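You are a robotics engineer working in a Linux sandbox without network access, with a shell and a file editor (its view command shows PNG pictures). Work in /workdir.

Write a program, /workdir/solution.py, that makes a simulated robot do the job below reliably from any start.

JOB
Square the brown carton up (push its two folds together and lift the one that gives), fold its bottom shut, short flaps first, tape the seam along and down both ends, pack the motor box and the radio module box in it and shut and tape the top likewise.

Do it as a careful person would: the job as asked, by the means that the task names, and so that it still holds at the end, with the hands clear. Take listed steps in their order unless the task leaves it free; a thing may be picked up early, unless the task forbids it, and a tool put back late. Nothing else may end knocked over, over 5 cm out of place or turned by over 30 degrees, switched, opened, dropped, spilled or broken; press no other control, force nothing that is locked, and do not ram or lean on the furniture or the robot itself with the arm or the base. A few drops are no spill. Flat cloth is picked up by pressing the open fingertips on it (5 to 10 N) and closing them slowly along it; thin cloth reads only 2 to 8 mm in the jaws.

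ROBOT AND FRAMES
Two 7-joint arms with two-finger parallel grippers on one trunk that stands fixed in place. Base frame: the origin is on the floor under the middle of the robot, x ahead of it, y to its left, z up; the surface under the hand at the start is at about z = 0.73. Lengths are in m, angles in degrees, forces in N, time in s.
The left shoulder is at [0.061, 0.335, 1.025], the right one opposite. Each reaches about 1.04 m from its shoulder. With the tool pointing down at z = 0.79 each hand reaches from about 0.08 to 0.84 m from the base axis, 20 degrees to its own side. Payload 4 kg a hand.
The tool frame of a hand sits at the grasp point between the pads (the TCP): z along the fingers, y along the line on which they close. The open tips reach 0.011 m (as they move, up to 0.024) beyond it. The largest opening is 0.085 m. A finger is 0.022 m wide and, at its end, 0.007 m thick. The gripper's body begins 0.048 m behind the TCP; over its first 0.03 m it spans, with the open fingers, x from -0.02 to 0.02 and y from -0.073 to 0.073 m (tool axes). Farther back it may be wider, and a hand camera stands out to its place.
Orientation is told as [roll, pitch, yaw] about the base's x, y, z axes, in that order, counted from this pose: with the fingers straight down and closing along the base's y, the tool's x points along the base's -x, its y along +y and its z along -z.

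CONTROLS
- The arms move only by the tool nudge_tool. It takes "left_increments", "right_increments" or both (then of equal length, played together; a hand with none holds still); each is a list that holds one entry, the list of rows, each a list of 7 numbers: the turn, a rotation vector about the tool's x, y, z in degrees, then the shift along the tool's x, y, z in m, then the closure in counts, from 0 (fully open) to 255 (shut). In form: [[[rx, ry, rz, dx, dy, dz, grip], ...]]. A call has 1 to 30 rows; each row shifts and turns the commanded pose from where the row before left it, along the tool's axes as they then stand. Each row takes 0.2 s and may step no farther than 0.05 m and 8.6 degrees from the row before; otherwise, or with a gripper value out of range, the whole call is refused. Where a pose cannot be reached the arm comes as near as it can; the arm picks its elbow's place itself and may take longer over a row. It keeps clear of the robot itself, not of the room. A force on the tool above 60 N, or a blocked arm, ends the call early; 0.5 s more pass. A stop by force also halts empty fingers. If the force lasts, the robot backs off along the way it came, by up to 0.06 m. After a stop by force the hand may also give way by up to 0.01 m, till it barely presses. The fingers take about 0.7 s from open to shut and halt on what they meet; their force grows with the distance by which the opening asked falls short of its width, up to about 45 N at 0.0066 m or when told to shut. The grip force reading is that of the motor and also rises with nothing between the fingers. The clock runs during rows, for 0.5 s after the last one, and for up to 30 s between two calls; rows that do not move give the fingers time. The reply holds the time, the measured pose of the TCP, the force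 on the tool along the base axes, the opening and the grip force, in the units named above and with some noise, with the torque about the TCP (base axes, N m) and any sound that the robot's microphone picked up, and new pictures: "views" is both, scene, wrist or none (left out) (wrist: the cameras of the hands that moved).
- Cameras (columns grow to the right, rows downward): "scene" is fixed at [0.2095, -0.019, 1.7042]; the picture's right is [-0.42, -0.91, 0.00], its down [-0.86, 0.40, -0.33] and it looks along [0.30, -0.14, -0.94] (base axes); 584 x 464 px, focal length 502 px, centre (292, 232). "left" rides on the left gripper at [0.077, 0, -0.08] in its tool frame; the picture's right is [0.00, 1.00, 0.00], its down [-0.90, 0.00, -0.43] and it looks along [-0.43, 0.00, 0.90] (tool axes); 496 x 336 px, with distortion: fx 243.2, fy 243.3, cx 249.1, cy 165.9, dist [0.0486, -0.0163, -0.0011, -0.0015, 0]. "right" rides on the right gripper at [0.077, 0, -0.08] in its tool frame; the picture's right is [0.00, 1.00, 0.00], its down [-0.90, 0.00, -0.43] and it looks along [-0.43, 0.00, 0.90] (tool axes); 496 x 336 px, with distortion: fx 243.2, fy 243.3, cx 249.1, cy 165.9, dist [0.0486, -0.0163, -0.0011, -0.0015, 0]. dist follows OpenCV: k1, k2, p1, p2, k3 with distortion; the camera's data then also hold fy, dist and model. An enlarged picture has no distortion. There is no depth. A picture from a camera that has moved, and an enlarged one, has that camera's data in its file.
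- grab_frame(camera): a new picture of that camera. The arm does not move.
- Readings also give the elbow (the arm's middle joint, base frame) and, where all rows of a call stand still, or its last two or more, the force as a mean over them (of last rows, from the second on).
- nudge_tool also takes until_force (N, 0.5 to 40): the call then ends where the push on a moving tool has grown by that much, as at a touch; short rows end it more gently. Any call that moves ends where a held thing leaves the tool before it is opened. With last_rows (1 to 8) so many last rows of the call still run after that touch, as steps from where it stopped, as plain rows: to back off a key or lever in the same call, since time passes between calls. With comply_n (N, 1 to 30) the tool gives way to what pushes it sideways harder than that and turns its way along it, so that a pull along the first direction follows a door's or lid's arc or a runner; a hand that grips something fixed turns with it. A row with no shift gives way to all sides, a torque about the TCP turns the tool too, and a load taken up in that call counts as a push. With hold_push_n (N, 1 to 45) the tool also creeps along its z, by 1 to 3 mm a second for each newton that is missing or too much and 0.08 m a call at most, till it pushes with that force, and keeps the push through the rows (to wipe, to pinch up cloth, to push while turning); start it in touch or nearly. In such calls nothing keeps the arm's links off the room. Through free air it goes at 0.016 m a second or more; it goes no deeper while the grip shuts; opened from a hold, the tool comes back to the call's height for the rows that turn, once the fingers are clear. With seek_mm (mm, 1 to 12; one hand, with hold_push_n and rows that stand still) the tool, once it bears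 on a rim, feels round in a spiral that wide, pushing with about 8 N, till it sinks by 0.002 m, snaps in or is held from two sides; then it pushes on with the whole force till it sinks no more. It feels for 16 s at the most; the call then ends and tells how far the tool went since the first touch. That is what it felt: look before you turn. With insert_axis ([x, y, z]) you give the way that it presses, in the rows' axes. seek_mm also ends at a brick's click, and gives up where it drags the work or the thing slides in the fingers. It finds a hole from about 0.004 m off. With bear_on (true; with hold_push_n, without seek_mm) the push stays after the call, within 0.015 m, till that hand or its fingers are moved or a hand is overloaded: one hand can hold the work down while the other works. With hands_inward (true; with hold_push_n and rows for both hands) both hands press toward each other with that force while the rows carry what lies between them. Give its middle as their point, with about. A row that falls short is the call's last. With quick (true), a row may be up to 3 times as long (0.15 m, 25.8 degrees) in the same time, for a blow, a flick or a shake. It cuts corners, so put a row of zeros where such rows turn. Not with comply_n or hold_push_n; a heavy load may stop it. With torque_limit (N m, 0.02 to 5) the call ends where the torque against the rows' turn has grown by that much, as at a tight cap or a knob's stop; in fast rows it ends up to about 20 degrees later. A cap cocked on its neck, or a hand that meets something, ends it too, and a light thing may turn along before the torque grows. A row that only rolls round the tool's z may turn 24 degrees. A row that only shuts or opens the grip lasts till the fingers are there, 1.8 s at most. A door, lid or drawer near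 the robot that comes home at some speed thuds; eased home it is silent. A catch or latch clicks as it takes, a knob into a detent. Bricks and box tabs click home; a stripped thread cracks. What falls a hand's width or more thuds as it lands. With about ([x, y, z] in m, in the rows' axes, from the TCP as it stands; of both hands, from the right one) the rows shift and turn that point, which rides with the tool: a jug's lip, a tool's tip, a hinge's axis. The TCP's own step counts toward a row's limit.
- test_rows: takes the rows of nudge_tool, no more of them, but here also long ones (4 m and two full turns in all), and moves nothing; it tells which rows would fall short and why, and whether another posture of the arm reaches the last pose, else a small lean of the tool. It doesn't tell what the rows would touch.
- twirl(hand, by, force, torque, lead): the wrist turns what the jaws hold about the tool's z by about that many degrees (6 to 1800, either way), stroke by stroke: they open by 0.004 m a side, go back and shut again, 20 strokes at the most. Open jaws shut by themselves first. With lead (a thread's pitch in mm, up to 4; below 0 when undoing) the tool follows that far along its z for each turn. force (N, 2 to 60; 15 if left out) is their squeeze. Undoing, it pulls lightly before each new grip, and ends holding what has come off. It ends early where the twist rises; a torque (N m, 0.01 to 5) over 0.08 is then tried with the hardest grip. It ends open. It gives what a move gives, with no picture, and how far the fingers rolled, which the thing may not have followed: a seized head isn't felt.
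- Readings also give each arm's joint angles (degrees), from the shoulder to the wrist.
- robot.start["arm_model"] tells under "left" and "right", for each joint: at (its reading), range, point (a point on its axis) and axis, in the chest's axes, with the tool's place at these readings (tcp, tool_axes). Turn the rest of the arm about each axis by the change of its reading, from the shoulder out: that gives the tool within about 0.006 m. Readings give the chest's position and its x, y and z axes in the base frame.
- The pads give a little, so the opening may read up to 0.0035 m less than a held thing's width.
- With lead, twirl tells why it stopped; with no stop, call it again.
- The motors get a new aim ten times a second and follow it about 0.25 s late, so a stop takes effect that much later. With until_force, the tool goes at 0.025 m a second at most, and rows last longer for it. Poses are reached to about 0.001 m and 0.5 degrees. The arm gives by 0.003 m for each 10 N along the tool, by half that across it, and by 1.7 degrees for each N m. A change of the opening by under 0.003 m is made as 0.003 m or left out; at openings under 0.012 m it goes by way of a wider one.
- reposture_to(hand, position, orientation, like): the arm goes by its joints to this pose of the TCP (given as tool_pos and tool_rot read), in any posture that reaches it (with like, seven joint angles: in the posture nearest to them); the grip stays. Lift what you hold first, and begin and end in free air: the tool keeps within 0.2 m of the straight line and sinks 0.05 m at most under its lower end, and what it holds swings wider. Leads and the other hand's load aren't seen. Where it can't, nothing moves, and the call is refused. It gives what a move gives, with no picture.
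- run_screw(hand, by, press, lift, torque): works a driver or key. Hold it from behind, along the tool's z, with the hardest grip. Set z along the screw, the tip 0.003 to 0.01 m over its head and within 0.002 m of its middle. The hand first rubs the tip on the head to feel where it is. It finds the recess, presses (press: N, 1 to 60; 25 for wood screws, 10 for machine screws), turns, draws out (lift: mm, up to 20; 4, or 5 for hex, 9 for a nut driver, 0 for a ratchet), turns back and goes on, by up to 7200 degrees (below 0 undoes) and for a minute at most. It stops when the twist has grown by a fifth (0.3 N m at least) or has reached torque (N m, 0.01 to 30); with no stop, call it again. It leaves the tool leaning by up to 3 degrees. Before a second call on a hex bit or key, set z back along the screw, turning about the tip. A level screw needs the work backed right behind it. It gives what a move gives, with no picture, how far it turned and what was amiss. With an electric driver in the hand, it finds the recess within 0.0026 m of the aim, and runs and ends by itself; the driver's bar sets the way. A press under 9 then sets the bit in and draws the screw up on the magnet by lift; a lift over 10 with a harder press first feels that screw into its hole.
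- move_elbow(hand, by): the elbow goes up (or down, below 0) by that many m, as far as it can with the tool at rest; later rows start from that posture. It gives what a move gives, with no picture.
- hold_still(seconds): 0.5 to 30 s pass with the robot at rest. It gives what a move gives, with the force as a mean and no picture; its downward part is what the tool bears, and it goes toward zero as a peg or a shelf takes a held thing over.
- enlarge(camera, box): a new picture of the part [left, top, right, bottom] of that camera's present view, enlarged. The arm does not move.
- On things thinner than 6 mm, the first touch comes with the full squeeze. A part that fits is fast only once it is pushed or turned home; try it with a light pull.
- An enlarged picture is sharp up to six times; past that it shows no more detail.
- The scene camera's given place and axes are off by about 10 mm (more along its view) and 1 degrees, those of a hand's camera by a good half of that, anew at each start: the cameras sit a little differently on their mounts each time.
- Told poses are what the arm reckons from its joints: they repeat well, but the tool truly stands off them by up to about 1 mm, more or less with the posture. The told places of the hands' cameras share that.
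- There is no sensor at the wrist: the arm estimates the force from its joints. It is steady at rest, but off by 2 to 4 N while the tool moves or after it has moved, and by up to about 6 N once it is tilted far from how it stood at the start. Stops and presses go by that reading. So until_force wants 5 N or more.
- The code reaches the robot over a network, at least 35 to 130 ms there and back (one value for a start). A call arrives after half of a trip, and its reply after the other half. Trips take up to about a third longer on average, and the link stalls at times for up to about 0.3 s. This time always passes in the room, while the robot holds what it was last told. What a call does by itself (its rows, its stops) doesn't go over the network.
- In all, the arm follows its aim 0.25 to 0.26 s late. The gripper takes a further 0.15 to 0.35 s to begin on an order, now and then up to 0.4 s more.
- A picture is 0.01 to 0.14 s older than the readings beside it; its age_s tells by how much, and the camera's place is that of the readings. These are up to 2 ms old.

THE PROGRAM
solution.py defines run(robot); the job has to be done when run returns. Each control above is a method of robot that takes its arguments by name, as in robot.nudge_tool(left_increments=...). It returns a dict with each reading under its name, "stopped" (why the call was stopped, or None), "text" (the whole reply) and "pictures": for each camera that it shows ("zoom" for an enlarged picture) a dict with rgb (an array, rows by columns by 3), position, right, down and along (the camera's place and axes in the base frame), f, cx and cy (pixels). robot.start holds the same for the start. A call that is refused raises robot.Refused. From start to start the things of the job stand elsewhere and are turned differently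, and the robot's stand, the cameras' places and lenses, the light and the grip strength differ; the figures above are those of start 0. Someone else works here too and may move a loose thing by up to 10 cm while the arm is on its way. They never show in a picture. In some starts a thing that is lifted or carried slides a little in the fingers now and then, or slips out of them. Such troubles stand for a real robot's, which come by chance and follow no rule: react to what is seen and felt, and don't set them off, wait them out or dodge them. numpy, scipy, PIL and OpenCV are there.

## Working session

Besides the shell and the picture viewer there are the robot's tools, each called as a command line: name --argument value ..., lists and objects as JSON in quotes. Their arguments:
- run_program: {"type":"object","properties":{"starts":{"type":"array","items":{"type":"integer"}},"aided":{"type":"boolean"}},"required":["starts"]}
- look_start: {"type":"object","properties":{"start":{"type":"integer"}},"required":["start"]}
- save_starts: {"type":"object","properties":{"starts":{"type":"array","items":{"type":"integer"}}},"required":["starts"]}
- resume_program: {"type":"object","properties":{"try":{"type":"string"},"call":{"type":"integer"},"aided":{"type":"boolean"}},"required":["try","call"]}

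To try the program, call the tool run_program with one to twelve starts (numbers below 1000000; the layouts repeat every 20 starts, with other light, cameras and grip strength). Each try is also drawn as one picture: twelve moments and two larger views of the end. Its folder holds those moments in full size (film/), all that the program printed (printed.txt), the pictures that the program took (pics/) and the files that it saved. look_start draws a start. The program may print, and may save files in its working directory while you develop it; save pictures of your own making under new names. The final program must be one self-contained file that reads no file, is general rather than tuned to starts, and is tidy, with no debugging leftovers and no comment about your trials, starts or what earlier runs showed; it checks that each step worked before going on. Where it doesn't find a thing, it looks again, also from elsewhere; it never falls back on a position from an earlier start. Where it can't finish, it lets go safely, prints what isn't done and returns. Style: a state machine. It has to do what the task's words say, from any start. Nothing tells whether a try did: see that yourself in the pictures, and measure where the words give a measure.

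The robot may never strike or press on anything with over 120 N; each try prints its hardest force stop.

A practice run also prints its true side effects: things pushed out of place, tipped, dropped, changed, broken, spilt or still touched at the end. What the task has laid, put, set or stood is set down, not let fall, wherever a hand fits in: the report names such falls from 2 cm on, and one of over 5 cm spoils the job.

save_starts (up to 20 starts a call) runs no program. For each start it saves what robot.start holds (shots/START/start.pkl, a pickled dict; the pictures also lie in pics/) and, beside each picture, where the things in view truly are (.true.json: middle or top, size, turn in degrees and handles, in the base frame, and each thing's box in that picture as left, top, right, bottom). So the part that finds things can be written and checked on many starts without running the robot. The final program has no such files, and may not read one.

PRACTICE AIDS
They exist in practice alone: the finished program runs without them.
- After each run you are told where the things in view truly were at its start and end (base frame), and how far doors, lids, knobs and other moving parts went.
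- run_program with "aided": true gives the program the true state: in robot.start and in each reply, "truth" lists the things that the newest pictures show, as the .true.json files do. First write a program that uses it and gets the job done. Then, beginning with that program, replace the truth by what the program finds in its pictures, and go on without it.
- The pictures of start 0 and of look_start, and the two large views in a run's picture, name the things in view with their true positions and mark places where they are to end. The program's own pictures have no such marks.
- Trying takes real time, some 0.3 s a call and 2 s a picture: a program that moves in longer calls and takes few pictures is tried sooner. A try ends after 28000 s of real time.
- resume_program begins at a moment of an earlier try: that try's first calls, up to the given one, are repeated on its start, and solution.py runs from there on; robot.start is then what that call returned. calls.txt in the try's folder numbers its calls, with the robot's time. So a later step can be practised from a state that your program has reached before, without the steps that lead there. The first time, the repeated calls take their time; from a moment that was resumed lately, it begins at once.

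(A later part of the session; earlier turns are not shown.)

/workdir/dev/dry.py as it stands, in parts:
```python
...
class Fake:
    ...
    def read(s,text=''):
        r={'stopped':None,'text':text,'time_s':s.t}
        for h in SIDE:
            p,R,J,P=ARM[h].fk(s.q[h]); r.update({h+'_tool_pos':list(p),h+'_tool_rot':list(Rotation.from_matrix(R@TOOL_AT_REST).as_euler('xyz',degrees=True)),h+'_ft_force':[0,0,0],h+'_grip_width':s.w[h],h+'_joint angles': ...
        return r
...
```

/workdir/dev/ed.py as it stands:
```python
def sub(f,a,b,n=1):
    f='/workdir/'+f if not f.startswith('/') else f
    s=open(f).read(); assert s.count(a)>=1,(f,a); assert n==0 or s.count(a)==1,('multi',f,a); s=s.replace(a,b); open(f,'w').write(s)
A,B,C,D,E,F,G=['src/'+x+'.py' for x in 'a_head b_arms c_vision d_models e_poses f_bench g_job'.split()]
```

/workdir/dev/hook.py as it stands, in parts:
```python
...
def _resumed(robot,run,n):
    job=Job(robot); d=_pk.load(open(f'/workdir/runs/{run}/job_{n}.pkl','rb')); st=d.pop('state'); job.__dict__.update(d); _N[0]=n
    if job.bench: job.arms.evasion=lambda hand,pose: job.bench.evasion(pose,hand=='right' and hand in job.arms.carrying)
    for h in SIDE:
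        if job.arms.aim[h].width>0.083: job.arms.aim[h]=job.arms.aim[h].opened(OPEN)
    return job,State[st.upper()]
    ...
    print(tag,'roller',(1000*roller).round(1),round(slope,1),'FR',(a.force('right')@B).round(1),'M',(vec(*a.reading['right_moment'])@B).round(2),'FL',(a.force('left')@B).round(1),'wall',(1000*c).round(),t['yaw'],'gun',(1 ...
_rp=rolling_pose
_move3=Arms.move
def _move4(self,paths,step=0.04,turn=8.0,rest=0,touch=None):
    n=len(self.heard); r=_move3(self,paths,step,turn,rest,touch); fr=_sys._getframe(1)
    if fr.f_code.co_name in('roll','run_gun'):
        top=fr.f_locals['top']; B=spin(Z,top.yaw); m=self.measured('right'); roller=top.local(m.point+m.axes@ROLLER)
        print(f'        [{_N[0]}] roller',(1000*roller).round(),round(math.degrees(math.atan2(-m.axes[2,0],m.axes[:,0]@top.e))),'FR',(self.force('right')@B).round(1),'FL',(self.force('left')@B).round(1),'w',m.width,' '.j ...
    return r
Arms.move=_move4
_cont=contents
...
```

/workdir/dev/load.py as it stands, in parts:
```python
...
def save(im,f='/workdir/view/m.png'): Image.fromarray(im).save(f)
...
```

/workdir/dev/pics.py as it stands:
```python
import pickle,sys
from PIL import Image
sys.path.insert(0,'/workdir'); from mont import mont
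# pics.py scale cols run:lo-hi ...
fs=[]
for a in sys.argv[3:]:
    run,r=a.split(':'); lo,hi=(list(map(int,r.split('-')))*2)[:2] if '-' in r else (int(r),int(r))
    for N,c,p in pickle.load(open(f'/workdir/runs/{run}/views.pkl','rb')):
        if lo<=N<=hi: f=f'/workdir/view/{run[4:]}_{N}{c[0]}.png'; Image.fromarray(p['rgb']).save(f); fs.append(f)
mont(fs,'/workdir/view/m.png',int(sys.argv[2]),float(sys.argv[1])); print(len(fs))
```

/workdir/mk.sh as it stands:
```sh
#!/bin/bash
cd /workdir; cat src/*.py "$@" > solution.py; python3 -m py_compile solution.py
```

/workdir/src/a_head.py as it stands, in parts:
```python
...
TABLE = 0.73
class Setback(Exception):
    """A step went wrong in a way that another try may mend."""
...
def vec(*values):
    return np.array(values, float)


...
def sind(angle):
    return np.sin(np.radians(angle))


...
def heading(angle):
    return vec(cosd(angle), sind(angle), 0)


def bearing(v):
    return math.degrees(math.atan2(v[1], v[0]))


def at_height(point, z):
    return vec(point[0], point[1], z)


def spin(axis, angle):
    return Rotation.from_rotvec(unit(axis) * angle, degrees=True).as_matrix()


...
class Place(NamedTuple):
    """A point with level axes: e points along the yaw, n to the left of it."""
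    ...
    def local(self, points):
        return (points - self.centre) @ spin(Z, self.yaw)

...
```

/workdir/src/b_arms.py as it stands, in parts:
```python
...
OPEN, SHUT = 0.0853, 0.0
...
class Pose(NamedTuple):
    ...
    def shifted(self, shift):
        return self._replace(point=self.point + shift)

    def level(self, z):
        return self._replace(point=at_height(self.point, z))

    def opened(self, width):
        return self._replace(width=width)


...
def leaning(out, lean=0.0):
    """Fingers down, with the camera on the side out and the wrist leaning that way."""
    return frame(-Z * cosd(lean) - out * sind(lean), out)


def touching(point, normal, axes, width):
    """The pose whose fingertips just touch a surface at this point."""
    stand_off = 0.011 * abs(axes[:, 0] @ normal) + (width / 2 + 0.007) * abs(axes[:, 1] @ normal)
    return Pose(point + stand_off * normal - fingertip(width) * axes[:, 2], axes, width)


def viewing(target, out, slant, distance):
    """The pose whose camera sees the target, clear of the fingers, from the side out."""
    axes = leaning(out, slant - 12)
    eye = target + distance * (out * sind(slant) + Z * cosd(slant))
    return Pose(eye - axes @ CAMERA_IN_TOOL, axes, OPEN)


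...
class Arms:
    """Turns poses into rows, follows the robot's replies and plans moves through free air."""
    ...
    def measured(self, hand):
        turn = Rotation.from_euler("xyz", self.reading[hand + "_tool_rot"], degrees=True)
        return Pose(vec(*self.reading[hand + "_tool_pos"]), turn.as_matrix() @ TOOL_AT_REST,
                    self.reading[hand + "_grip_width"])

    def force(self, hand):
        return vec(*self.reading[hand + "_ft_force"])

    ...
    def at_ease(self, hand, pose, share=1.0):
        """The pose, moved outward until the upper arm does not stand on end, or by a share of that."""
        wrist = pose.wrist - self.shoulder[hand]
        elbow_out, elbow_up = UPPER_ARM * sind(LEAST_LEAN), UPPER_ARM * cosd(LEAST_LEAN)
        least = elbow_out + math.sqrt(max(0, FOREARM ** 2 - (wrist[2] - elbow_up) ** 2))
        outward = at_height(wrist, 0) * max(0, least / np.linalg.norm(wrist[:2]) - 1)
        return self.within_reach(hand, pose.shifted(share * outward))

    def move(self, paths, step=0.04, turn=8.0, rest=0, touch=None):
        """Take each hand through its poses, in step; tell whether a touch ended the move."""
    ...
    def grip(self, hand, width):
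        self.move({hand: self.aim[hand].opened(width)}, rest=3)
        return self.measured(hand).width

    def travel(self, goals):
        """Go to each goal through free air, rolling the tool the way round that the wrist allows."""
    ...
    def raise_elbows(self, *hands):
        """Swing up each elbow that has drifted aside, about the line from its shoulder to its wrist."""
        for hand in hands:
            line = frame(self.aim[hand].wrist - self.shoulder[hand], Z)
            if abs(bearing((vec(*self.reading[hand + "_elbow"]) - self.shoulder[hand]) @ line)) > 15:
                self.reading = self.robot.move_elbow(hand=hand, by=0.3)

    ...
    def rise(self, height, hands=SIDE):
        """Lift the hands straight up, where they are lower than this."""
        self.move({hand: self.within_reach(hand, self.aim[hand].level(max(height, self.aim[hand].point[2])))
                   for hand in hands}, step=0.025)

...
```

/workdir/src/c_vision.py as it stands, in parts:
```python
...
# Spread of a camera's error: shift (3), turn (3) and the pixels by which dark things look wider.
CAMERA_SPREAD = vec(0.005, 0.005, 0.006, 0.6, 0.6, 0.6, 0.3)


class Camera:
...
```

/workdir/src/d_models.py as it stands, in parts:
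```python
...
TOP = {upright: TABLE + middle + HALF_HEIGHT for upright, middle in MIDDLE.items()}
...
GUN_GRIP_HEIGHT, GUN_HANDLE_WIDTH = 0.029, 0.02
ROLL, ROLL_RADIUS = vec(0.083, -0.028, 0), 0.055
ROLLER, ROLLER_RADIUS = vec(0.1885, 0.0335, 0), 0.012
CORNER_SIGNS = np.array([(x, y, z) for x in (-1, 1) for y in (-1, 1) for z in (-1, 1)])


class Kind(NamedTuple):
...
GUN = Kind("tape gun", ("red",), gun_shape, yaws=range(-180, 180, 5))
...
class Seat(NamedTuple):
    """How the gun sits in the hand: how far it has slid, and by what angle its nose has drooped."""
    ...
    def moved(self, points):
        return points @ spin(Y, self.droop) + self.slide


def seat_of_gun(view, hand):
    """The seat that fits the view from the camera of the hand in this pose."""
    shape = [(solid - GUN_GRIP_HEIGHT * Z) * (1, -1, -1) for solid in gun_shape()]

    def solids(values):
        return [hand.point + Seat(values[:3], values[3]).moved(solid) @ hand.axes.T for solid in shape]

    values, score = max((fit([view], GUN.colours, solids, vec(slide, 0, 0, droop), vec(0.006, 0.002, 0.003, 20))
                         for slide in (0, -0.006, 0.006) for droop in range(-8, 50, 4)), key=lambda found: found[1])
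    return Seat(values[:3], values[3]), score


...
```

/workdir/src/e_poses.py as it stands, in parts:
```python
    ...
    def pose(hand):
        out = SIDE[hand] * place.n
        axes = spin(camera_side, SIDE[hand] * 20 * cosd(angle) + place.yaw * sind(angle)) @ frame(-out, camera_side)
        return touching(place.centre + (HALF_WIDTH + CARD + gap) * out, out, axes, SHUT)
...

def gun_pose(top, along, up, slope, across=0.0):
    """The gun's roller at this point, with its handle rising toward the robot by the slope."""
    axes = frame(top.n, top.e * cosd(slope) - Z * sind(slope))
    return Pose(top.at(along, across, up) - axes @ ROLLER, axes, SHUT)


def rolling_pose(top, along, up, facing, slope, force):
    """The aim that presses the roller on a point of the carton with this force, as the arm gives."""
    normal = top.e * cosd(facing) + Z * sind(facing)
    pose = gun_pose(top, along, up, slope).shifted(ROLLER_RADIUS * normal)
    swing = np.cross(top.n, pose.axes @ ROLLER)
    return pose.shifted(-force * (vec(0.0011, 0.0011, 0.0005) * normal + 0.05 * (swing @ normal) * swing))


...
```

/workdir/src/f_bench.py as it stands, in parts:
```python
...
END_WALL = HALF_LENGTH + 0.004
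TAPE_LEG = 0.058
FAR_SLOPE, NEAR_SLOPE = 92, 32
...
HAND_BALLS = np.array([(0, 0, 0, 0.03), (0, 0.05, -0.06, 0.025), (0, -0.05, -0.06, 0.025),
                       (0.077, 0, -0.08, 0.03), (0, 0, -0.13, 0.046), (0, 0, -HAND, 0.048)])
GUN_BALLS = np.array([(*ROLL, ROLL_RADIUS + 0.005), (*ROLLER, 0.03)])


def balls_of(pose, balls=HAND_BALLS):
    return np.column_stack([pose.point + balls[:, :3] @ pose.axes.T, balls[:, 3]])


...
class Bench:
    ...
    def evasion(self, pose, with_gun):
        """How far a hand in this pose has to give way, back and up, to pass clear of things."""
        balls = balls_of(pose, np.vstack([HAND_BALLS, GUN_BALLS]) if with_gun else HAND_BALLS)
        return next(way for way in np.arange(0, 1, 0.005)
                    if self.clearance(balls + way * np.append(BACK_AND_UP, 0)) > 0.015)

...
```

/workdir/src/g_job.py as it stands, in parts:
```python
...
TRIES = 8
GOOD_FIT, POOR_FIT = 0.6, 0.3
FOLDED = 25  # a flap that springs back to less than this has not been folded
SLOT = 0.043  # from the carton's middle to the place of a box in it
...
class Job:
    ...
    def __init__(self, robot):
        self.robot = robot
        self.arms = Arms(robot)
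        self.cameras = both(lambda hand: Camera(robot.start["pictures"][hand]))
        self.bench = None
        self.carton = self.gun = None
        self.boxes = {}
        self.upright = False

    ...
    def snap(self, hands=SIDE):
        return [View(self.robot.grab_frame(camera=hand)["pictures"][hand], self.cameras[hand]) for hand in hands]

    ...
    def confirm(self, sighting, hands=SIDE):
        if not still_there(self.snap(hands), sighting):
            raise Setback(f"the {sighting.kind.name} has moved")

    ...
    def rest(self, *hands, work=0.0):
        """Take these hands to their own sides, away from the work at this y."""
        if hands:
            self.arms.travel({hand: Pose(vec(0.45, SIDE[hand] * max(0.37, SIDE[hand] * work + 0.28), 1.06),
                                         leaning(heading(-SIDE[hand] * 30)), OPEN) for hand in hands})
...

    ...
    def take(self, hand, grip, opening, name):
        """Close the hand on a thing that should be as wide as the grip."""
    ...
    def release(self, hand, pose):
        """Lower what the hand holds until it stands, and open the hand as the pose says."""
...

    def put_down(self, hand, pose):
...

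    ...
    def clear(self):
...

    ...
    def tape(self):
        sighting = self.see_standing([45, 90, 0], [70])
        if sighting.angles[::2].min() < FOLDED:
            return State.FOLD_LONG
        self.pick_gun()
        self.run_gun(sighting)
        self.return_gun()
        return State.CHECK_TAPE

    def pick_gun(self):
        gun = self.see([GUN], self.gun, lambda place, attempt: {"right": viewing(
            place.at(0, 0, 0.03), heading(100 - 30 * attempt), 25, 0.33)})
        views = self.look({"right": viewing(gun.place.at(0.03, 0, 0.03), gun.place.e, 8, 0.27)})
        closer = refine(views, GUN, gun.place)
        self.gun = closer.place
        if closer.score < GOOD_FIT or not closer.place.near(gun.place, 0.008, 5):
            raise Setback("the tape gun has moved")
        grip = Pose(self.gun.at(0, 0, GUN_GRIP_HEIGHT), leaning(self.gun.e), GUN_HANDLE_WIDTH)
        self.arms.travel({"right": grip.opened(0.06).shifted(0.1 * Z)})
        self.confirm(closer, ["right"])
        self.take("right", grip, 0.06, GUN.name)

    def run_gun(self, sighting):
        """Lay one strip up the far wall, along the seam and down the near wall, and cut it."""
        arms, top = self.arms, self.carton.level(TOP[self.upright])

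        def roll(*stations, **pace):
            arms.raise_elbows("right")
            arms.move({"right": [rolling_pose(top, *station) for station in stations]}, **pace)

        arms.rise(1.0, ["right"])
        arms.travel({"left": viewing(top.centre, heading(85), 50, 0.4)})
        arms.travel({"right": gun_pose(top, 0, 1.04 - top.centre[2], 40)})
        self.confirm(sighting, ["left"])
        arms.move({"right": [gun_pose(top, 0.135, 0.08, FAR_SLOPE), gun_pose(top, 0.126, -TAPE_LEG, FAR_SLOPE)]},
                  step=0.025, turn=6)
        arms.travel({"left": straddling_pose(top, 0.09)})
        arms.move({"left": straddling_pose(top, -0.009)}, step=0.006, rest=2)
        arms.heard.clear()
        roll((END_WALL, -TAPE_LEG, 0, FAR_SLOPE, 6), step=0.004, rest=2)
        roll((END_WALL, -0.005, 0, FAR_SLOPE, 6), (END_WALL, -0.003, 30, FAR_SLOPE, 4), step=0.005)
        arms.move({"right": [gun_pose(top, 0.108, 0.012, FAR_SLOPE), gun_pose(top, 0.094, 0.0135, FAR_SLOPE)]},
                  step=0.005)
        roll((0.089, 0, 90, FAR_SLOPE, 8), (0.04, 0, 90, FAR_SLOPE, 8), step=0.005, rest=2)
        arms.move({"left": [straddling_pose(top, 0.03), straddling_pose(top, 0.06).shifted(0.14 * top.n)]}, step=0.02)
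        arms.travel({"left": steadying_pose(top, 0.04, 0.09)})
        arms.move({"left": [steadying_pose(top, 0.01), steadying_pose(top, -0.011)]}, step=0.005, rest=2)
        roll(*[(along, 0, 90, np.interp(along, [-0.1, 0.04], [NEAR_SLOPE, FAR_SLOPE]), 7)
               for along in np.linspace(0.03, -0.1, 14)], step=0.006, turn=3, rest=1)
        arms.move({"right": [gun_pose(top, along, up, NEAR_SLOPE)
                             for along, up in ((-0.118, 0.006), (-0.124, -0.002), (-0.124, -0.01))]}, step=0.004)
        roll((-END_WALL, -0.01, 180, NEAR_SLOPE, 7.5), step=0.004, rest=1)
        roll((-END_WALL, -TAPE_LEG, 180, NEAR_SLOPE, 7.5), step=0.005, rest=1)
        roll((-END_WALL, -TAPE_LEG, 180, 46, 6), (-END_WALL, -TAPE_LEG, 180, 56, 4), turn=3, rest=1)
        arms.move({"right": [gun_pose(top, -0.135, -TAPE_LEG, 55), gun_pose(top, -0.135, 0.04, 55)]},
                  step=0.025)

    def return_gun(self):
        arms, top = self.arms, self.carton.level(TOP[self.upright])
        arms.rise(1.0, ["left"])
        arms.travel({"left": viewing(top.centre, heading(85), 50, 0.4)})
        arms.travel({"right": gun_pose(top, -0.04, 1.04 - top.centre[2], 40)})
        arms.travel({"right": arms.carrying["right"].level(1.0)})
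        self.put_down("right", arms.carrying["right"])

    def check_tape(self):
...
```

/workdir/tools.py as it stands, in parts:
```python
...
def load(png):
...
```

View /workdir/view/m.png

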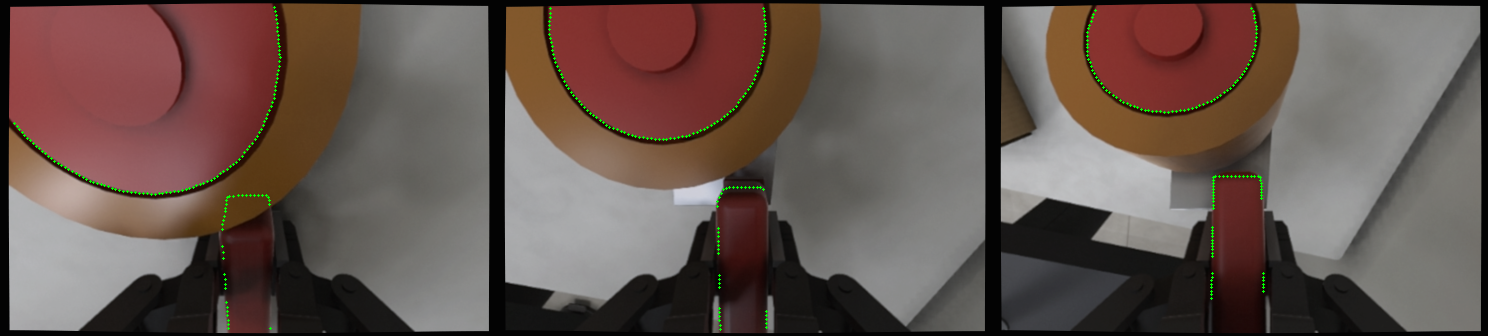

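```bash
cd /workdir; python3 - <<'E'
exec(open('/workdir/dev/ed.py').read())
sub(D,'''ROLLER, ROLLER_RADIUS = vec(0.1885, 0.0335, 0), 0.012
''','''ROLLER, ROLLER_RADIUS = vec(0.1885, 0.0335, 0), 0.012
SIDE_PLATE = vec(0.085, -0.01, GUN_GRIP_HEIGHT)
MOST_DROOP = 38
''')
sub(D,'''    """The seat that fits the view from the camera of the hand in this pose."""''','''    """The gun's seat, going by a view from the camera of the hand that holds it in this pose."""''')
sub(D,'''    return Seat(values[:3], values[3]), score
''','''    if score < POOR_FIT:
        raise Setback("the tape gun does not sit in the hand")
    return Seat(values[:3], values[3])
''')
sub(G,'''GOOD_FIT, POOR_FIT = 0.6, 0.3
''','')
sub(C,'''CAMERA_SPREAD = vec(0.005, 0.005, 0.006, 0.6, 0.6, 0.6, 0.3)
''','''CAMERA_SPREAD = vec(0.005, 0.005, 0.006, 0.6, 0.6, 0.6, 0.3)
GOOD_FIT, POOR_FIT = 0.6, 0.3
''')
sub(E,'''def gun_pose(top''','''def hoisting_poses(grip):
    """The way up from a grip on the gun, on which its nose stays in place as long as it droops."""
    nose = vec(ROLLER[0] + ROLLER_RADIUS, 0, GUN_GRIP_HEIGHT)
    return [grip.shifted(grip.axes @ (nose - Seat(droop / 3000 * X, droop).moved(nose)))
            for droop in np.linspace(0, MOST_DROOP + 4, 12)]


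def straightening_pose(holder, gap):
    """Closed fingertips at this gap from where the side plate of a straight gun would be."""
    normal = holder.axes[:, 2]
    return touching(holder.point + holder.axes @ SIDE_PLATE + gap * normal, normal, leaning(normal, 60), SHUT)


def gun_pose(top''')
sub(F,'TAPE_LEG = 0.058','TAPE_LEG = 0.048')
sub(F,'''        balls = balls_of(pose, np.vstack([HAND_BALLS, GUN_BALLS]) if with_gun else HAND_BALLS)''',
'''        balls = balls_of(pose, np.vstack([HAND_BALLS, GUN_BALLS, DROOPING_NOSE]) if with_gun else HAND_BALLS)''')
sub(F,'''GUN_BALLS = np.array([(*ROLL, ROLL_RADIUS + 0.005), (*ROLLER, 0.03)])
''','''GUN_BALLS = np.array([(*ROLL, ROLL_RADIUS + 0.005), (*ROLLER, 0.03)])
DROOPING_NOSE = (*ROLLER @ spin(Y, MOST_DROOP), 0.04)
''')
sub(G,'''        self.carton = self.gun = None
''','''        self.carton = self.gun = None
        self.gun_rest = None  # the grip with which the gun is to be put back
''')
sub(G,'''        self.pick_gun()
        self.run_gun(sighting)
        self.return_gun()
''','''        self.run_gun(sighting, self.straighten_gun(self.pick_gun()))
        self.return_gun()
''')
sub(G,'''    def pick_gun(self):
''','''    def gun_seat(self):
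        return seat_of_gun(*self.snap(["right"]), self.arms.measured("right"))

    def gun_hover(self):
        return gun_pose(self.carton.level(1.04), 0, 0, 40)

    def pick_gun(self):
        """Bring the gun over the carton; give the seat that it had before it was lifted."""
        arms = self.arms
        self.rest("left", work=self.carton.centre[1] + 0.05)
''')
sub(G,'''        self.arms.travel({"right": grip.opened(0.06).shifted(0.1 * Z)})
        self.confirm(closer, ["right"])
        self.take("right", grip, 0.06, GUN.name)

    def run_gun(self, sighting):
        """Lay one strip up the far wall, along the seam and down the near wall, and cut it."""
        arms, top = self.arms, self.carton.level(TOP[self.upright])

        def roll(*stations, **pace):
            arms.raise_elbows("right")
            arms.move({"right": [rolling_pose(top, *station) for station in stations]}, **pace)

        arms.rise(1.0, ["right"])
        arms.travel({"left": viewing(top.centre, heading(85), 50, 0.4)})
        arms.travel({"right": gun_pose(top, 0, 1.04 - top.centre[2], 40)})
        self.confirm(sighting, ["left"])
        arms.move({"right": [gun_pose(top, 0.135, 0.08, FAR_SLOPE), gun_pose(top, 0.126, -TAPE_LEG, FAR_SLOPE)]},
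                  step=0.025, turn=6)
''','''        arms.travel({"right": grip.opened(0.06).shifted(0.1 * Z)})
        self.confirm(closer, ["right"])
        self.take("right", grip, 0.06, GUN.name)
        self.gun_rest = self.gun_rest or arms.carrying["right"]
        seat = self.gun_seat()
        arms.move({"right": hoisting_poses(grip)}, step=0.02)
        arms.travel({"right": arms.at_ease("right", grip.level(1.08))})
        arms.travel({"right": self.gun_hover()})
        return seat

    def straighten_gun(self, first):
        """Push a gun that has drooped back toward its first seat; give how far its roller stays off."""
        arms, holder = self.arms, self.arms.aim["right"]
        seat, gap = self.gun_seat(), 0.004
        if seat.droop - first.droop > 2:
            arms.travel({"left": straightening_pose(holder, 0.02 + 0.13 * sind(seat.droop))})
            for _ in range(4):
                arms.move({"left": straightening_pose(holder, gap)}, step=0.006, rest=1)
                seat = self.gun_seat()
                if seat.droop - first.droop < 1:
                    break
                gap -= 0.9 * SIDE_PLATE[0] * sind(min(seat.droop - first.droop, 8))
            arms.move({"left": straightening_pose(holder, 0.08)}, step=0.02)
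            seat = self.gun_seat()
        offset = seat.moved(ROLLER) - first.moved(ROLLER)
        if abs(seat.droop - first.droop) > 4 or np.linalg.norm(offset) > 0.02:
            raise Setback("the tape gun has slid in the fingers")
        return offset

    def run_gun(self, sighting, offset):
        """Lay one strip up the far wall, along the seam and down the near wall, and cut it."""
        arms, top = self.arms, self.carton.level(TOP[self.upright])

        def guide(poses, **pace):
            arms.raise_elbows("right")
            arms.move({"right": [pose.shifted(-pose.axes @ offset) for pose in poses]}, **pace)

        def swing(*stations, **pace):
            guide([gun_pose(top, *station) for station in stations], **pace)

        def roll(*stations, **pace):
            guide([rolling_pose(top, *station) for station in stations], **pace)

        arms.travel({"left": viewing(top.centre, heading(85), 50, 0.4)})
        self.confirm(sighting, ["left"])
        swing((0.135, 0.08, FAR_SLOPE), (0.126, -TAPE_LEG, FAR_SLOPE), step=0.025, turn=6)
''')
sub(G,'''        arms.move({"right": [gun_pose(top, 0.108, 0.012, FAR_SLOPE), gun_pose(top, 0.094, 0.0135, FAR_SLOPE)]},
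                  step=0.005)
''','''        swing((0.108, 0.012, FAR_SLOPE), (0.094, 0.0135, FAR_SLOPE), step=0.005)
''')
sub(G,'''        arms.move({"right": [gun_pose(top, along, up, NEAR_SLOPE)
                             for along, up in ((-0.118, 0.006), (-0.124, -0.002), (-0.124, -0.01))]}, step=0.004)
''','''        swing((-0.118, 0.006, NEAR_SLOPE), (-0.124, -0.002, NEAR_SLOPE), (-0.124, -0.01, NEAR_SLOPE), step=0.004)
''')
sub(G,'''        arms.move({"right": [gun_pose(top, -0.135, -TAPE_LEG, 55), gun_pose(top, -0.135, 0.04, 55)]},
                  step=0.025)

    def return_gun(self):
        arms, top = self.arms, self.carton.level(TOP[self.upright])
        arms.rise(1.0, ["left"])
        arms.travel({"left": viewing(top.centre, heading(85), 50, 0.4)})
        arms.travel({"right": gun_pose(top, -0.04, 1.04 - top.centre[2], 40)})
        arms.travel({"right": arms.carrying["right"].level(1.0)})
        self.put_down("right", arms.carrying["right"])
''','''        swing((-0.135, -TAPE_LEG, 55), (-0.135, 0.04, 55), step=0.025)

    def return_gun(self):
        arms, way_down = self.arms, hoisting_poses(self.gun_rest)[:0:-1]
        arms.rise(1.0, ["left"])
        self.rest("left", work=self.carton.centre[1] + 0.05)
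        if arms.aim["right"].axes[2, 2] > -0.9:
            arms.travel({"right": self.gun_hover()})
        arms.travel({"right": arms.at_ease("right", self.gun_rest.level(1.08))})
        arms.travel({"right": way_down[0]})
        arms.move({"right": way_down}, step=0.01)
        self.release("right", self.gun_rest)
        self.gun, self.gun_rest = Place(at_height(self.gun_rest.point, TABLE), bearing(self.gun_rest.axes[:, 0])), None
        arms.rise(0.93, ["right"])
''')
sub('dev/hook.py',"if fr.f_code.co_name in('roll','run_gun'):","if fr.f_code.co_name in('guide','run_gun'):")
sub('dev/hook.py',"        top=fr.f_locals['top']; B=","        top=fr.f_locals['top'] if 'top' in fr.f_locals else fr.f_back.f_locals['top']; B=")
open('/workdir/dev/hook.py','a').write('''
_seat=seat_of_gun
def seat_of_gun(view,hand):
    s=_seat(view,hand); t=_T.get('red tape gun')
    print(f'      [{_N[0]}] seat',(1000*s.slide).round(1),round(s.droop,1),'roller',(1000*(s.moved(ROLLER)-ROLLER)).round(1),'true centre',t and (1000*(vec(*t['centre'])-hand.point)@hand.axes).round(1)); return s
''')
E
cat > dev/x.py <<'E'

def experiment(robot):
    job,st=_resumed(robot,'059_start12',211); arms=job.arms
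    mv=Arms.move
    def m2(self,paths,**k):
        r=mv(self,paths,**k)
        if _sys._getframe(1).f_code.co_name in('guide','run_gun'):
            fr=_sys._getframe(1); top=job.carton.level(TOP[job.upright]); B=spin(Z,top.yaw); m=self.measured('right'); roller=top.local(m.point+m.axes@ROLLER)
            print(f'        [{_N[0]}] roller',(1000*roller).round(),round(math.degrees(math.atan2(-m.axes[2,0],m.axes[:,0]@top.e))),'FR',(self.force('right')@B).round(1),'FL',(self.force('left')@B).round(1),'w',m.width,' '.join(self.heard)); self.heard.clear()
            if 'right' in paths: job.gun_seat()
        return r
    Arms.move=m2
    job.tape(); job.check_tape()
E
./mk.sh dev/hook.py dev/x.py
```

```text
(no output)
```

resume_program --try "059_start12" --call 211 --aided true

```text
start 12: the program ran to its end; ended at 362 s after 0 calls; force stops 0; side effects: none; picture: runs/062_start12/film.png
truly, at the start (base frame, m): brown carton middle [0.489, -0.116, 0.732], turned 15.0 degrees; motor box middle [0.571, 0.103, 0.75], turned -5.0 degrees; brown carton inside top [0.5, -0.157, 0.803], turned 15.0 degrees; radio module box middle [0.498, 0.212, 0.746], turned 140.0 degrees; brown carton left bottom flap middle [0.48, -0.201, 0.738], turned to 0.0 degrees (shut 90.0, open 0.0); brown carton left wall middle [0.46, -0.124, 0.738], turned to 2.0 degrees (shut 90.0, open 0.0); folded orange t-shirt middle [0.49, 0.418, 0.761], turned -89.0 degrees; brown carton front bottom flap middle [0.511, -0.197, 0.732], turned to 0.0 degrees (shut 90.0, open 0.0); brown carton left top flap middle [0.44, -0.046, 0.738], turned to 0.0 degrees (shut 90.0, open 0.0); brown carton back top flap middle [0.603, 0.001, 0.741], turned to 0.0 degrees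 (shut 90.0, open 0.0); folded orange t-shirt middle [0.493, 0.422, 0.74], turned -91.0 degrees; brown carton front top flap middle [0.468, -0.035, 0.732], turned to 0.0 degrees (shut 90.0, open 0.0); brown carton right top flap middle [0.633, 0.004, 0.734], turned to -0.0 degrees (shut 90.0, open 0.0); red tape gun middle [0.529, -0.369, 0.759], turned 16.0 degrees; brown carton back bottom flap middle [0.646, -0.162, 0.741], turned to 0.0 degrees (shut 90.0, open 0.0); brown carton back wall middle [0.625, -0.081, 0.741], turned to 178.0 degrees (shut 90.0, open 0.0)
truly, at the end (base frame, m): brown carton middle [0.446, 0.038, 0.849], turned -160.0 degrees; motor box middle [0.665, 0.453, 0.75], turned 0.0 degrees; radio module box middle [0.665, 0.333, 0.746], turned -90.0 degrees; brown carton back bottom flap middle [0.487, -0.076, 0.925], turned to 39.1 degrees (shut 90.0, open 0.0); brown carton front bottom flap middle [0.454, 0.017, 0.925], turned to 39.8 degrees (shut 90.0, open 0.0); brown carton left bottom flap middle [0.532, -0.006, 0.895], turned to 86.6 degrees (shut 90.0, open 0.0); brown carton right bottom flap middle [0.408, -0.053, 0.895], turned to 86.5 degrees (shut 90.0, open 0.0); brown carton back wall middle [0.494, -0.097, 0.849], turned to 90.9 degrees (shut 90.0, open 0.0); brown carton right wall middle [0.375, -0.065, 0.849], turned to 89.1 degrees (shut 90.0, open 0.0); brown carton left wall middle [0.566, 0.006, 0.849], turned to 89.1 degrees (shut 90.0, open 0.0); brown carton back top flap middle [0.494, -0.097, 0.765], turned to -0.3 degrees (shut 90.0, open 0.0); brown carton front top flap middle [0.447, 0.037, 0.765], turned to 1.4 degrees (shut 90.0, open 0.0); brown carton right top flap middle [0.375, -0.065, 0.769], turned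 to 0.2 degrees (shut 90.0, open 0.0); brown carton left top flap middle [0.566, 0.006, 0.769], turned to 0.0 degrees (shut 90.0, open 0.0); red tape gun middle [0.529, -0.369, 0.759], turned 16.0 degrees; carton leaflet middle [0.858, -0.04, 0.863], turned -85.0 degrees
truly, parts that move: brown carton left bottom flap turns from 90 (shut) to 0 (open) degrees: 0 at the start, 0 to 86.6 on the way, 86.6 at the end; brown carton left wall turns from 90 (shut) to 0 (open) degrees: 2 at the start, 2 to 89.1 on the way, 89.1 at the end; brown carton front bottom flap turns from 90 (shut) to 0 (open) degrees: 0 at the start, 0 to 39.8 on the way, 39.8 at the end; brown carton left top flap turns from 90 (shut) to 0 (open) degrees: 0 at the start, 0 to 0 on the way, 0 at the end; brown carton back top flap turns from 90 (shut) to 0 (open) degrees: 0 at the start, -0.3 to 0 on the way, -0.3 at the end; brown carton front top flap turns from 90 (shut) to 0 (open) degrees: 0 at the start, 0 to 1.4 on the way, 1.4 at the end; brown carton right top flap turns from 90 (shut) to 0 (open) degrees: -0 at the start, -0 to 0.2 on the way, 0.2 at the end; brown carton back bottom flap turns from 90 (shut) to 0 (open) degrees: 0 at the start, 0 to 39.1 on the way, 39.1 at the end
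CRASH
```

```bash
cd /workdir; tail -8 runs/062_start12/log.txt; grep -n "POOR_FIT\|GOOD_FIT" src/*.py | head -3
```

```text
    ~~~~~~~~~~~~~~~~^^^^^^^^^^^^^^^^^^^^^^^^^^^^^^^^^^^^^^^^^^^^^^^^^^^^^^^^^^^^^^^^^^^^^^^
  File "solution.py", line 271, in travel
    self.sweep(paths, step=0.048, turn=8.4)
    ~~~~~~~~~~^^^^^^^^^^^^^^^^^^^^^^^^^^^^^
  File "solution.py", line 255, in sweep
    self.move(paths_of([rows[index] for index in part]), 1.01 * step, 1.01 * turn)
    ~~~~~~~~~^^^^^^^^^^^^^^^^^^^^^^^^^^^^^^^^^^^^^^^^^^^^^^^^^^^^^^^^^^^^^^^^^^^^^
TypeError: experiment.<locals>.m2() takes 2 positional arguments but 4 were given
src/c_vision.py:15:GOOD_FIT, POOR_FIT = 0.6, 0.3
src/d_models.py:188:    if score < POOR_FIT:
src/g_job.py:86:            if sighting.score > GOOD_FIT and sighting.place.near(place, 0.04, 360):
```

```bash
cd /workdir; python3 - <<'E'
exec(open('/workdir/dev/ed.py').read())
sub('dev/hook.py',"""'w',m.width,' '.join(self.heard[n:]))
""","""'w',m.width,' '.join(self.heard[n:]))
        if _SEATS and 'right' in paths: _SEATS[0].gun_seat()
""")
sub('dev/hook.py',"_rp=rolling_pose\n","_SEATS=[]\n")
E
cat > dev/x.py <<'E'

def experiment(robot):
    job,st=_resumed(robot,'059_start12',211); arms=job.arms; _SEATS.append(job)
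    job.tape(); job.check_tape()
E
./mk.sh dev/hook.py dev/x.py; cat dev/dry.py | head -80; cat dev/all.sh
```

```text
"""kinematic dry run: python3 dev/dry.py [-v] [-r seed] layouts..."""
import sys,io,contextlib,inspect,warnings; warnings.simplefilter("ignore")
_argv=sys.argv[1:]; sys.argv=sys.argv[:1]
exec(open('/workdir/dev/ik.py').read().split("if __name__")[0])
VERB='-v' in _argv; SEED=int(_argv[_argv.index('-r')+1]) if '-r' in _argv else None
def truth(i):
    T={}
    for f in glob.glob(f'/workdir/shots/{i}/pics/*.true.json'):
        for t in json.load(open(f))['things']:
            if t['name']=='folded orange t-shirt' and t['centre'][2]<0.75: continue
            T[t['name']]=t
    for f in glob.glob(f'/workdir/runs/04[45]_start{i}/log.pkl'):
        for x in pickle.load(open(f,'rb')):
            for t in things(x[3] or []):
                if t['name']=='folded orange t-shirt' and t['centre'][2]<0.75: continue
                T.setdefault(t['name'],t)
    return T
def seg(a,b,n): return a+np.linspace(0,1,n)[:,None]*(b-a)
def body(h,q,gun):
    tcp,R,J,P=ARM[h].fk(q); pose=Pose(tcp,R,0)
    links=np.vstack([np.column_stack([seg(P[1],P[3],8),np.full(8,0.05)]),np.column_stack([seg(P[3],P[5],7),np.full(7,0.045)]),np.column_stack([seg(P[5],tcp-0.13*R[:,2],4),np.full(4,0.045)])])
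    hand=balls_of(pose,np.array([(0,0,0,0.02),(0,0.045,-0.06,0.022),(0,-0.045,-0.06,0.022),(0.077,0,-0.08,0.025)]))
    if gun: hand=np.vstack([hand,balls_of(pose,np.array([(*ROLL,0.05),(*ROLLER,0.02)]))])
    return links,hand
class Fake:
    class Refused(Exception): pass
    def __init__(s,i):
        s.start=FakeRobot(i).start; s.q={h:vec(*s.start[h+'_joint angles']) for h in SIDE}; s.cmd={h:ARM[h].fk(s.q[h])[:2] for h in SIDE}; s.w={h:OPEN for h in SIDE}; s.t=0; s.notes={}; s.job=None; s.calls=0
        s.start=dict(s.start,**s.read()); s.hold=None
    def read(s,text=''):
        r={'stopped':None,'text':text,'time_s':s.t}
        for h in SIDE:
            p,R,J,P=ARM[h].fk(s.q[h]); r.update({h+'_tool_pos':list(p),h+'_tool_rot':list(Rotation.from_matrix(R@TOOL_AT_REST).as_euler('xyz',degrees=True)),h+'_ft_force':[0,0,0],h+'_grip_width':s.w[h],h+'_joint angles':list(s.q[h]),h+'_elbow':list(P[3])})
        return r
    def where(s):
        f=sys._getframe(); out=[]
        while f:
            if 'g_job' in f.f_code.co_filename and f.f_code.co_name not in('run','<lambda>','see','look','see_carton'): out.append(f'{f.f_code.co_name}:{f.f_lineno}')
            if f.f_code.co_name=='travel': out.append('T')
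            f=f.f_back
        return ('U.' if s.job.upright else '')+'/'.join(out[::-1])
    def note(s,w,what,v,worse=min):
        k=(w,what); s.notes[k]=worse(s.notes.get(k,v),v)
    def check(s,w,hands):
        B={h:body(h,s.q[h],h=='right' and h in s.job.arms.carrying) for h in SIDE}; A={h:np.vstack(B[h]) for h in SIDE}
        d=(np.linalg.norm(A['left'][:,None,:3]-A['right'][None,:,:3],axis=2)-A['left'][:,3:]-A['right'][:,3]).min()
        if d<0.015: s.note(w,'arms',round(d*1000))
        for h in hands:
            q=s.q[h]; L,H=B[h]; n=h[0]
            if q[5]<5: s.note(w,n+'J6',round(q[5]))
            if q[5]>116.5: s.note(w,n+'J6hi',round(q[5]),max)
            if q[3]<12: s.note(w,n+'J4lo',round(q[3]))
            if q[3]>144: s.note(w,n+'J4hi',round(q[3]),max)
            if q[1]<-10: s.note(w,n+'J2',round(q[1]))
            for j in(0,2,4,6):
                if abs(q[j])>(168 if j>2 else 125): s.note(w,f'{n}J{j+1}',round(abs(q[j])),max)
            if L[7,2]<0.98: s.note(w,n+'elbow',round(L[7,2],2))
            d=(L[:,2]-L[:,3]).min()-TABLE
            if d<0.02: s.note(w,n+'table',round(d*1000))
            d=(A[h][:,1]-A[h][:,3]).min()-s.wall
            if d<0.02: s.note(w,n+'wall',round(d*1000))
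            d=s.bench.clearance(A[h])
            if d<0.005: s.note(w,n+'leaf/cloth',round(d*1000))
            for name,(pl,half) in s.obstacles().items():
                C=A[h] if '/T' in w else np.vstack([L,H[3:4]]) if name=='carton' else L
                d=(np.linalg.norm(np.maximum(np.abs(pl.local(C[:,:3]))-half,0),axis=1)-C[:,3]).min()
                if d<0.0 and not (name=='carton' and 'pack' in w and h=='left' and '/T' not in w): s.note(w,n+name,round(d*1000))
    def obstacles(s):
        o={}; j=s.job
        if s.height: o['carton']=(j.carton.level(TABLE),vec(*s.height))
        if j.gun is not None and 'right' not in j.arms.carrying: o['gun']=(Place(j.gun.at(0.045,0),j.gun.yaw),vec(0.155,0.06,0.058))
        if 'left' not in j.arms.carrying:
            for n,p in j.boxes.items():
                if np.linalg.norm((p.centre-j.carton.centre)[:2])>0.07: o[n[:5]]=(p,vec(*BOXES[n][1])*[0.5,0.5,1])
        return o
    def nudge_tool(s,until_force=None,**k):
        rows={h[:-11]:v[0] for h,v in k.items()}; w=s.where(); text=''; s.calls+=1
        for i in range(len(next(iter(rows.values())))):
            for h,rr in rows.items():
                r=vec(*rr[i]); assert np.linalg.norm(r[:3])<=8.6 and np.linalg.norm(r[3:6])<=0.05,(w,r)
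cd /workdir; (python3 dev/dry.py -r $1 0 1 2 3 4 5 6 7 8 9 > /tmp/a.txt &  python3 dev/dry.py -r $1 10 11 12 13 14 15 16 17 18 19 > /tmp/b.txt; wait); cat /tmp/a.txt /tmp/b.txt | grep -v 'T rJ6hi=117$' | sed 's/: site.*calls=[0-9]* \[\]//' | cut -c1-150 | awk '/^==/{h=$0;if(length($0)>8){print;h=""};next}{if(h)print h;h="";print}'
```

resume_program --try "059_start12" --call 211 --aided true

```text
start 12: the program ran to its end; ended at 532 s after 90 calls; force stops 0; side effects: none; picture: runs/063_start12/film.png
truly, at the start (base frame, m): brown carton middle [0.489, -0.116, 0.732], turned 15.0 degrees; motor box middle [0.571, 0.103, 0.75], turned -5.0 degrees; brown carton inside top [0.5, -0.157, 0.803], turned 15.0 degrees; radio module box middle [0.498, 0.212, 0.746], turned 140.0 degrees; brown carton left bottom flap middle [0.48, -0.201, 0.738], turned to 0.0 degrees (shut 90.0, open 0.0); brown carton left wall middle [0.46, -0.124, 0.738], turned to 2.0 degrees (shut 90.0, open 0.0); folded orange t-shirt middle [0.49, 0.418, 0.761], turned -89.0 degrees; brown carton front bottom flap middle [0.511, -0.197, 0.732], turned to 0.0 degrees (shut 90.0, open 0.0); brown carton left top flap middle [0.44, -0.046, 0.738], turned to 0.0 degrees (shut 90.0, open 0.0); brown carton back top flap middle [0.603, 0.001, 0.741], turned to 0.0 degrees (shut 90.0, open 0.0); folded orange t-shirt middle [0.493, 0.422, 0.74], turned -91.0 degrees; brown carton front top flap middle [0.468, -0.035, 0.732], turned to 0.0 degrees (shut 90.0, open 0.0); brown carton right top flap middle [0.633, 0.004, 0.734], turned to -0.0 degrees (shut 90.0, open 0.0); red tape gun middle [0.529, -0.369, 0.759], turned 16.0 degrees; brown carton back bottom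 flap middle [0.646, -0.162, 0.741], turned to 0.0 degrees (shut 90.0, open 0.0); brown carton back wall middle [0.625, -0.081, 0.741], turned to 178.0 degrees (shut 90.0, open 0.0)
truly, at the end (base frame, m): brown carton middle [0.447, 0.037, 0.849], turned -160.0 degrees; motor box middle [0.665, 0.453, 0.75], turned 0.0 degrees; brown carton inside top [0.472, -0.031, 0.891], turned -160.0 degrees; radio module box middle [0.665, 0.333, 0.746], turned -90.0 degrees; brown carton back bottom flap middle [0.483, -0.065, 0.897], turned to 90.1 degrees (shut 90.0, open 0.0); brown carton left bottom flap middle [0.533, -0.008, 0.893], turned to 89.8 degrees (shut 90.0, open 0.0); brown carton right bottom flap middle [0.409, -0.054, 0.893], turned to 89.8 degrees (shut 90.0, open 0.0); brown carton back wall middle [0.495, -0.099, 0.849], turned to 90.4 degrees (shut 90.0, open 0.0); brown carton front bottom flap middle [0.459, 0.003, 0.897], turned to 90.1 degrees (shut 90.0, open 0.0); brown carton left wall middle [0.567, 0.004, 0.849], turned to 89.6 degrees (shut 90.0, open 0.0); brown carton right wall middle [0.376, -0.066, 0.849], turned to 89.6 degrees (shut 90.0, open 0.0); brown carton back top flap middle [0.495, -0.098, 0.765], turned to 1.2 degrees (shut 90.0, open 0.0); brown carton left top flap middle [0.567, 0.004, 0.769], turned to 0.0 degrees (shut 90.0, open 0.0); brown carton right top flap middle [0.376, -0.066, 0.769], turned to 0.2 degrees (shut 90.0, open 0.0); brown carton front top flap middle [0.447, 0.036, 0.765], turned to 0.5 degrees (shut 90.0, open 0.0); red tape gun middle [0.54, -0.366, 0.759], turned 16.0 degrees
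truly, parts that move: brown carton left bottom flap turns from 90 (shut) to 0 (open) degrees: 0 at the start, 0 to 90 on the way, 89.8 at the end; brown carton left wall turns from 90 (shut) to 0 (open) degrees: 2 at the start, 2 to 89.7 on the way, 89.6 at the end; brown carton front bottom flap turns from 90 (shut) to 0 (open) degrees: 0 at the start, 0 to 90.3 on the way, 90.1 at the end; brown carton left top flap turns from 90 (shut) to 0 (open) degrees: 0 at the start, 0 to 0 on the way, 0 at the end; brown carton back top flap turns from 90 (shut) to 0 (open) degrees: 0 at the start, -0.3 to 1.2 on the way, 1.2 at the end; brown carton front top flap turns from 90 (shut) to 0 (open) degrees: 0 at the start, -0.8 to 1.4 on the way, 0.5 at the end; brown carton right top flap turns from 90 (shut) to 0 (open) degrees: -0 at the start, -0 to 0.2 on the way, 0.2 at the end; brown carton back bottom flap turns from 90 (shut) to 0 (open) degrees: 0 at the start, 0 to 90.3 on the way, 90.1 at the end
```

```bash
cd /workdir; cat runs/063_start12/log.txt | cut -c1-200
```

```text
   [211] t=362 [41, 8, 21, 104, -33, 51, -113] [18, 27, 16, 77, -36, 85, -67]
   [214] saw upturned carton [ 0.469 -0.03 ] 20.5 [40. 70. 42. 70.] q=0.94 moved 1 err [-1.1 -0.3] 0.5 BBF39 BTF-0 BW91 FBF40 FTF1 LBF87 LTF0 LW89 RBF86 RTF0 RW89 (1.6s)
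   [221] saw tape gun [ 0.488 -0.399] 15.8 [] q=0.96 moved 36 err [-0.6 -0.6] -0.2  (0.1s)
      [226] confirm tape gun 147/147
      [230] seat [ 2.2 -1.   0.4] 1.3 roller [ 2.1 -1.   4.8] true centre [ 50.4 -17.4  -0.3]
      [235] seat [15.9  0.6  1.1] 36.2 roller [-20.5   0.6 112.5] true centre [ 54.5 -17.3  26.7]
      [240] seat [11.1 -0.2  0. ] 8.0 roller [ 9.3 -0.2 26.2] true centre [ 57.5 -16.6   3.3]
      [242] seat [10.1 -0.3 -0.4] 1.6 roller [10.  -0.3  4.7] true centre [ 56.3 -16.4  -2.5]
      [244] seat [ 8.9 -0.1 -1. ] 2.4 roller [ 8.7 -0.1  6.7] true centre [ 56.  -17.5  -2.7]
      [246] confirm upturned carton 146/151
        [247] roller [127.  -3. -43.] 92 FR [ 1.8 -0.1 -6.2] FL [1.9 1.3 1.5] w 0.0217 
      [248] seat [ 9.5  0.3 -1. ] 2.0 roller [9.4 0.3 5.7] true centre [ 55.4 -16.6  -2. ]
      [251] run_gun l lag [ 1. -1.  7.] F [ 2.  0. 13.]
        [251] roller [127.  -3. -42.] 92 FR [ 2.2  1.2 -4.9] FL [ 1.9 -0.5 12.6] w 0.0217 
        [252] roller [105.  -3. -40.] 91 FR [ 6.6  0.6 -5.6] FL [-1.5  0.3 11.6] w 0.0227 
      [253] seat [ 8.4 -5.6 -1.4] 3.0 roller [ 8.2 -5.6  8.6] true centre [ 56.1 -20.6  -1.7]
        [254] roller [108.  -4.   9.] 91 FR [ 2.   1.8 -3.7] FL [-0.8  0.9 10.9] w 0.0227 
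      [255] seat [ 9.5 -4.5 -1.3] 2.8 roller [ 9.2 -4.5  7.9] true centre [ 56.9 -20.1  -1.9]
        [256] roller [93. -3. 22.] 92 FR [3.  0.4 0.4] FL [-0.2  1.1 10.6] w 0.0217 rip
      [257] seat [10.7 -0.4 -1.5] 3.3 roller [10.4 -0.4  9.2] true centre [ 57.4 -17.5  -2.3]
      [258] guide r lag [-0. -0.  6.] F [ 2.  2. 10.]
        [258] roller [42. -2. 20.] 92 FR [ 2.5  1.7 10.2] FL [-0.2  1.1 10.3] w 0.022 rip rip
      [259] seat [10.3  1.2 -1.3] 0.1 roller [10.3  1.2 -1. ] true centre [ 56.5 -16.2  -4.9]
      [260] stop: stopped in row 3 (left hand): the held thing left the tool; the commanded pose is now the measured one
        [261] roller [44. -1. 19.] 92 FR [0.4 0.  6.3] FL [0.9 0.2 0.4] w 0.0224 
      [266] run_gun l lag [ 0. -1.  9.] F [-3.  1. 18.]
        [266] roller [44. -2. 19.] 92 FR [0.8 0.8 5.5] FL [-2.1  2.2 17.6] w 0.0224 
        [269] roller [-108.   -1.    7.] 31 FR [2.4 1.7 1.9] FL [-2.   1.6 17.7] w 0.0227 rip rip rip rip rip rip rip rip
      [270] seat [ 6.8 -6.  -1.7] -1.0 roller [ 6.8 -6.  -5. ] true centre [ 54.5 -20.9  -5.7]
        [271] roller [-127.   -1.   -8.] 31 FR [ 1.5 -0.  -4.2] FL [-1.9  1.5 17.5] w 0.0217 
      [272] seat [ 7.9 -0.2 -1.5] -1.6 roller [ 7.9 -0.2 -6.8] true centre [ 55.1 -17.2  -5.7]
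        [273] roller [-106.   -1.   -3.] 32 FR [-0.9 -0.6 -5.7] FL [-1.7  1.4 17.4] w 0.0245 
      [274] seat [11.5  9.9  0.2] -2.5 roller [11.3  9.9 -8.2] true centre [ 57.9 -11.4  -5.8]
        [275] roller [-105.   -1.  -41.] 32 FR [-2.2 -0.2 -3.9] FL [-1.7  1.3 17.3] w 0.0245 
      [276] seat [11.7 10.6 -0. ] -2.5 roller [11.5 10.6 -8.1] true centre [ 58.1 -10.6  -6.6]
      [277] heard: snap
        [277] roller [-107.    0.  -40.] 55 FR [-2.   0.4 -1.8] FL [-1.4  1.4 17.3] w 0.0245 snap
      [278] seat [11.5  9.9  0. ] -2.5 roller [11.3  9.9 -8.3] true centre [ 57.7 -11.1  -6. ]
        [279] roller [-135.   -1.   43.] 54 FR [ 1.   0.8 -6.2] FL [-1.7  1.5 17.6] w 0.022 
      [280] seat [10.8  1.6 -1.6] -0.3 roller [10.8  1.6 -2.6] true centre [ 57.6 -16.5  -4.9]
   heard {'rip': 11, 'snap': 1}
   [294] t=526 [-4, 12, 1, 90, 0, 78, 36] [-4, 23, 6, 99, -3, 56, 28]
   [298] saw upturned carton [ 0.47  -0.031] 19.6 [83. 90. 88. 91.] q=0.88 moved 2 err [-0.7  0.4] -0.4 BBF90 BTF1 BW90 FBF90 FTF0 LBF90 LTF0 LW90 RBF90 RTF0 RW90 (0.2s)
tape [np.float64(1.0), np.float64(0.0), np.float64(1.0)]
```

```bash
cd /workdir; python3 - <<'E'
import pickle
print([(n,c) for n,c,p in pickle.load(open('/workdir/runs/063_start12/views.pkl','rb'))][-6:])
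E
python3 dev/pics.py 1.0 4 063_start12:290-310
```

```text
[(278, 'right'), (280, 'right'), (297, 'left'), (298, 'right'), (300, 'left'), (301, 'right')]
4
```

View /workdir/view/m.png

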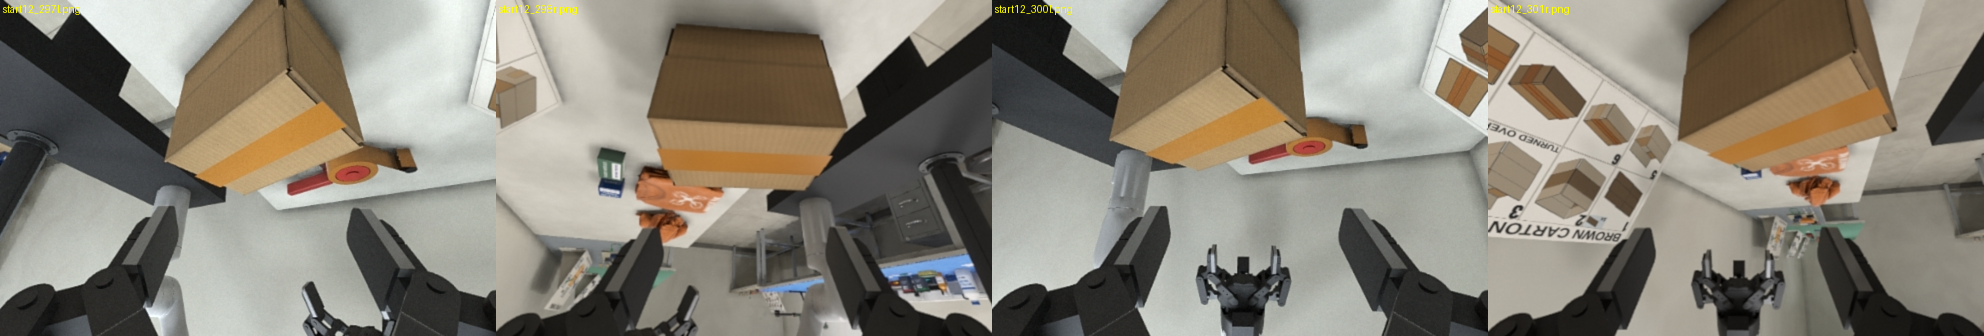

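```bash
cd /workdir; python3 - <<'E'
from PIL import Image
a=Image.open('/workdir/view/start12_300l.png').crop((100,0,350,200)).rotate(180).resize((750,600),Image.BICUBIC)
b=Image.open('/workdir/view/start12_301r.png').crop((170,0,420,200)).rotate(180).resize((750,600),Image.BICUBIC)
m=Image.new('RGB',(1500,600)); m.paste(a,(0,0)); m.paste(b,(750,0)); m.save('/workdir/view/m.png')
E
```

```text
(no output)
```

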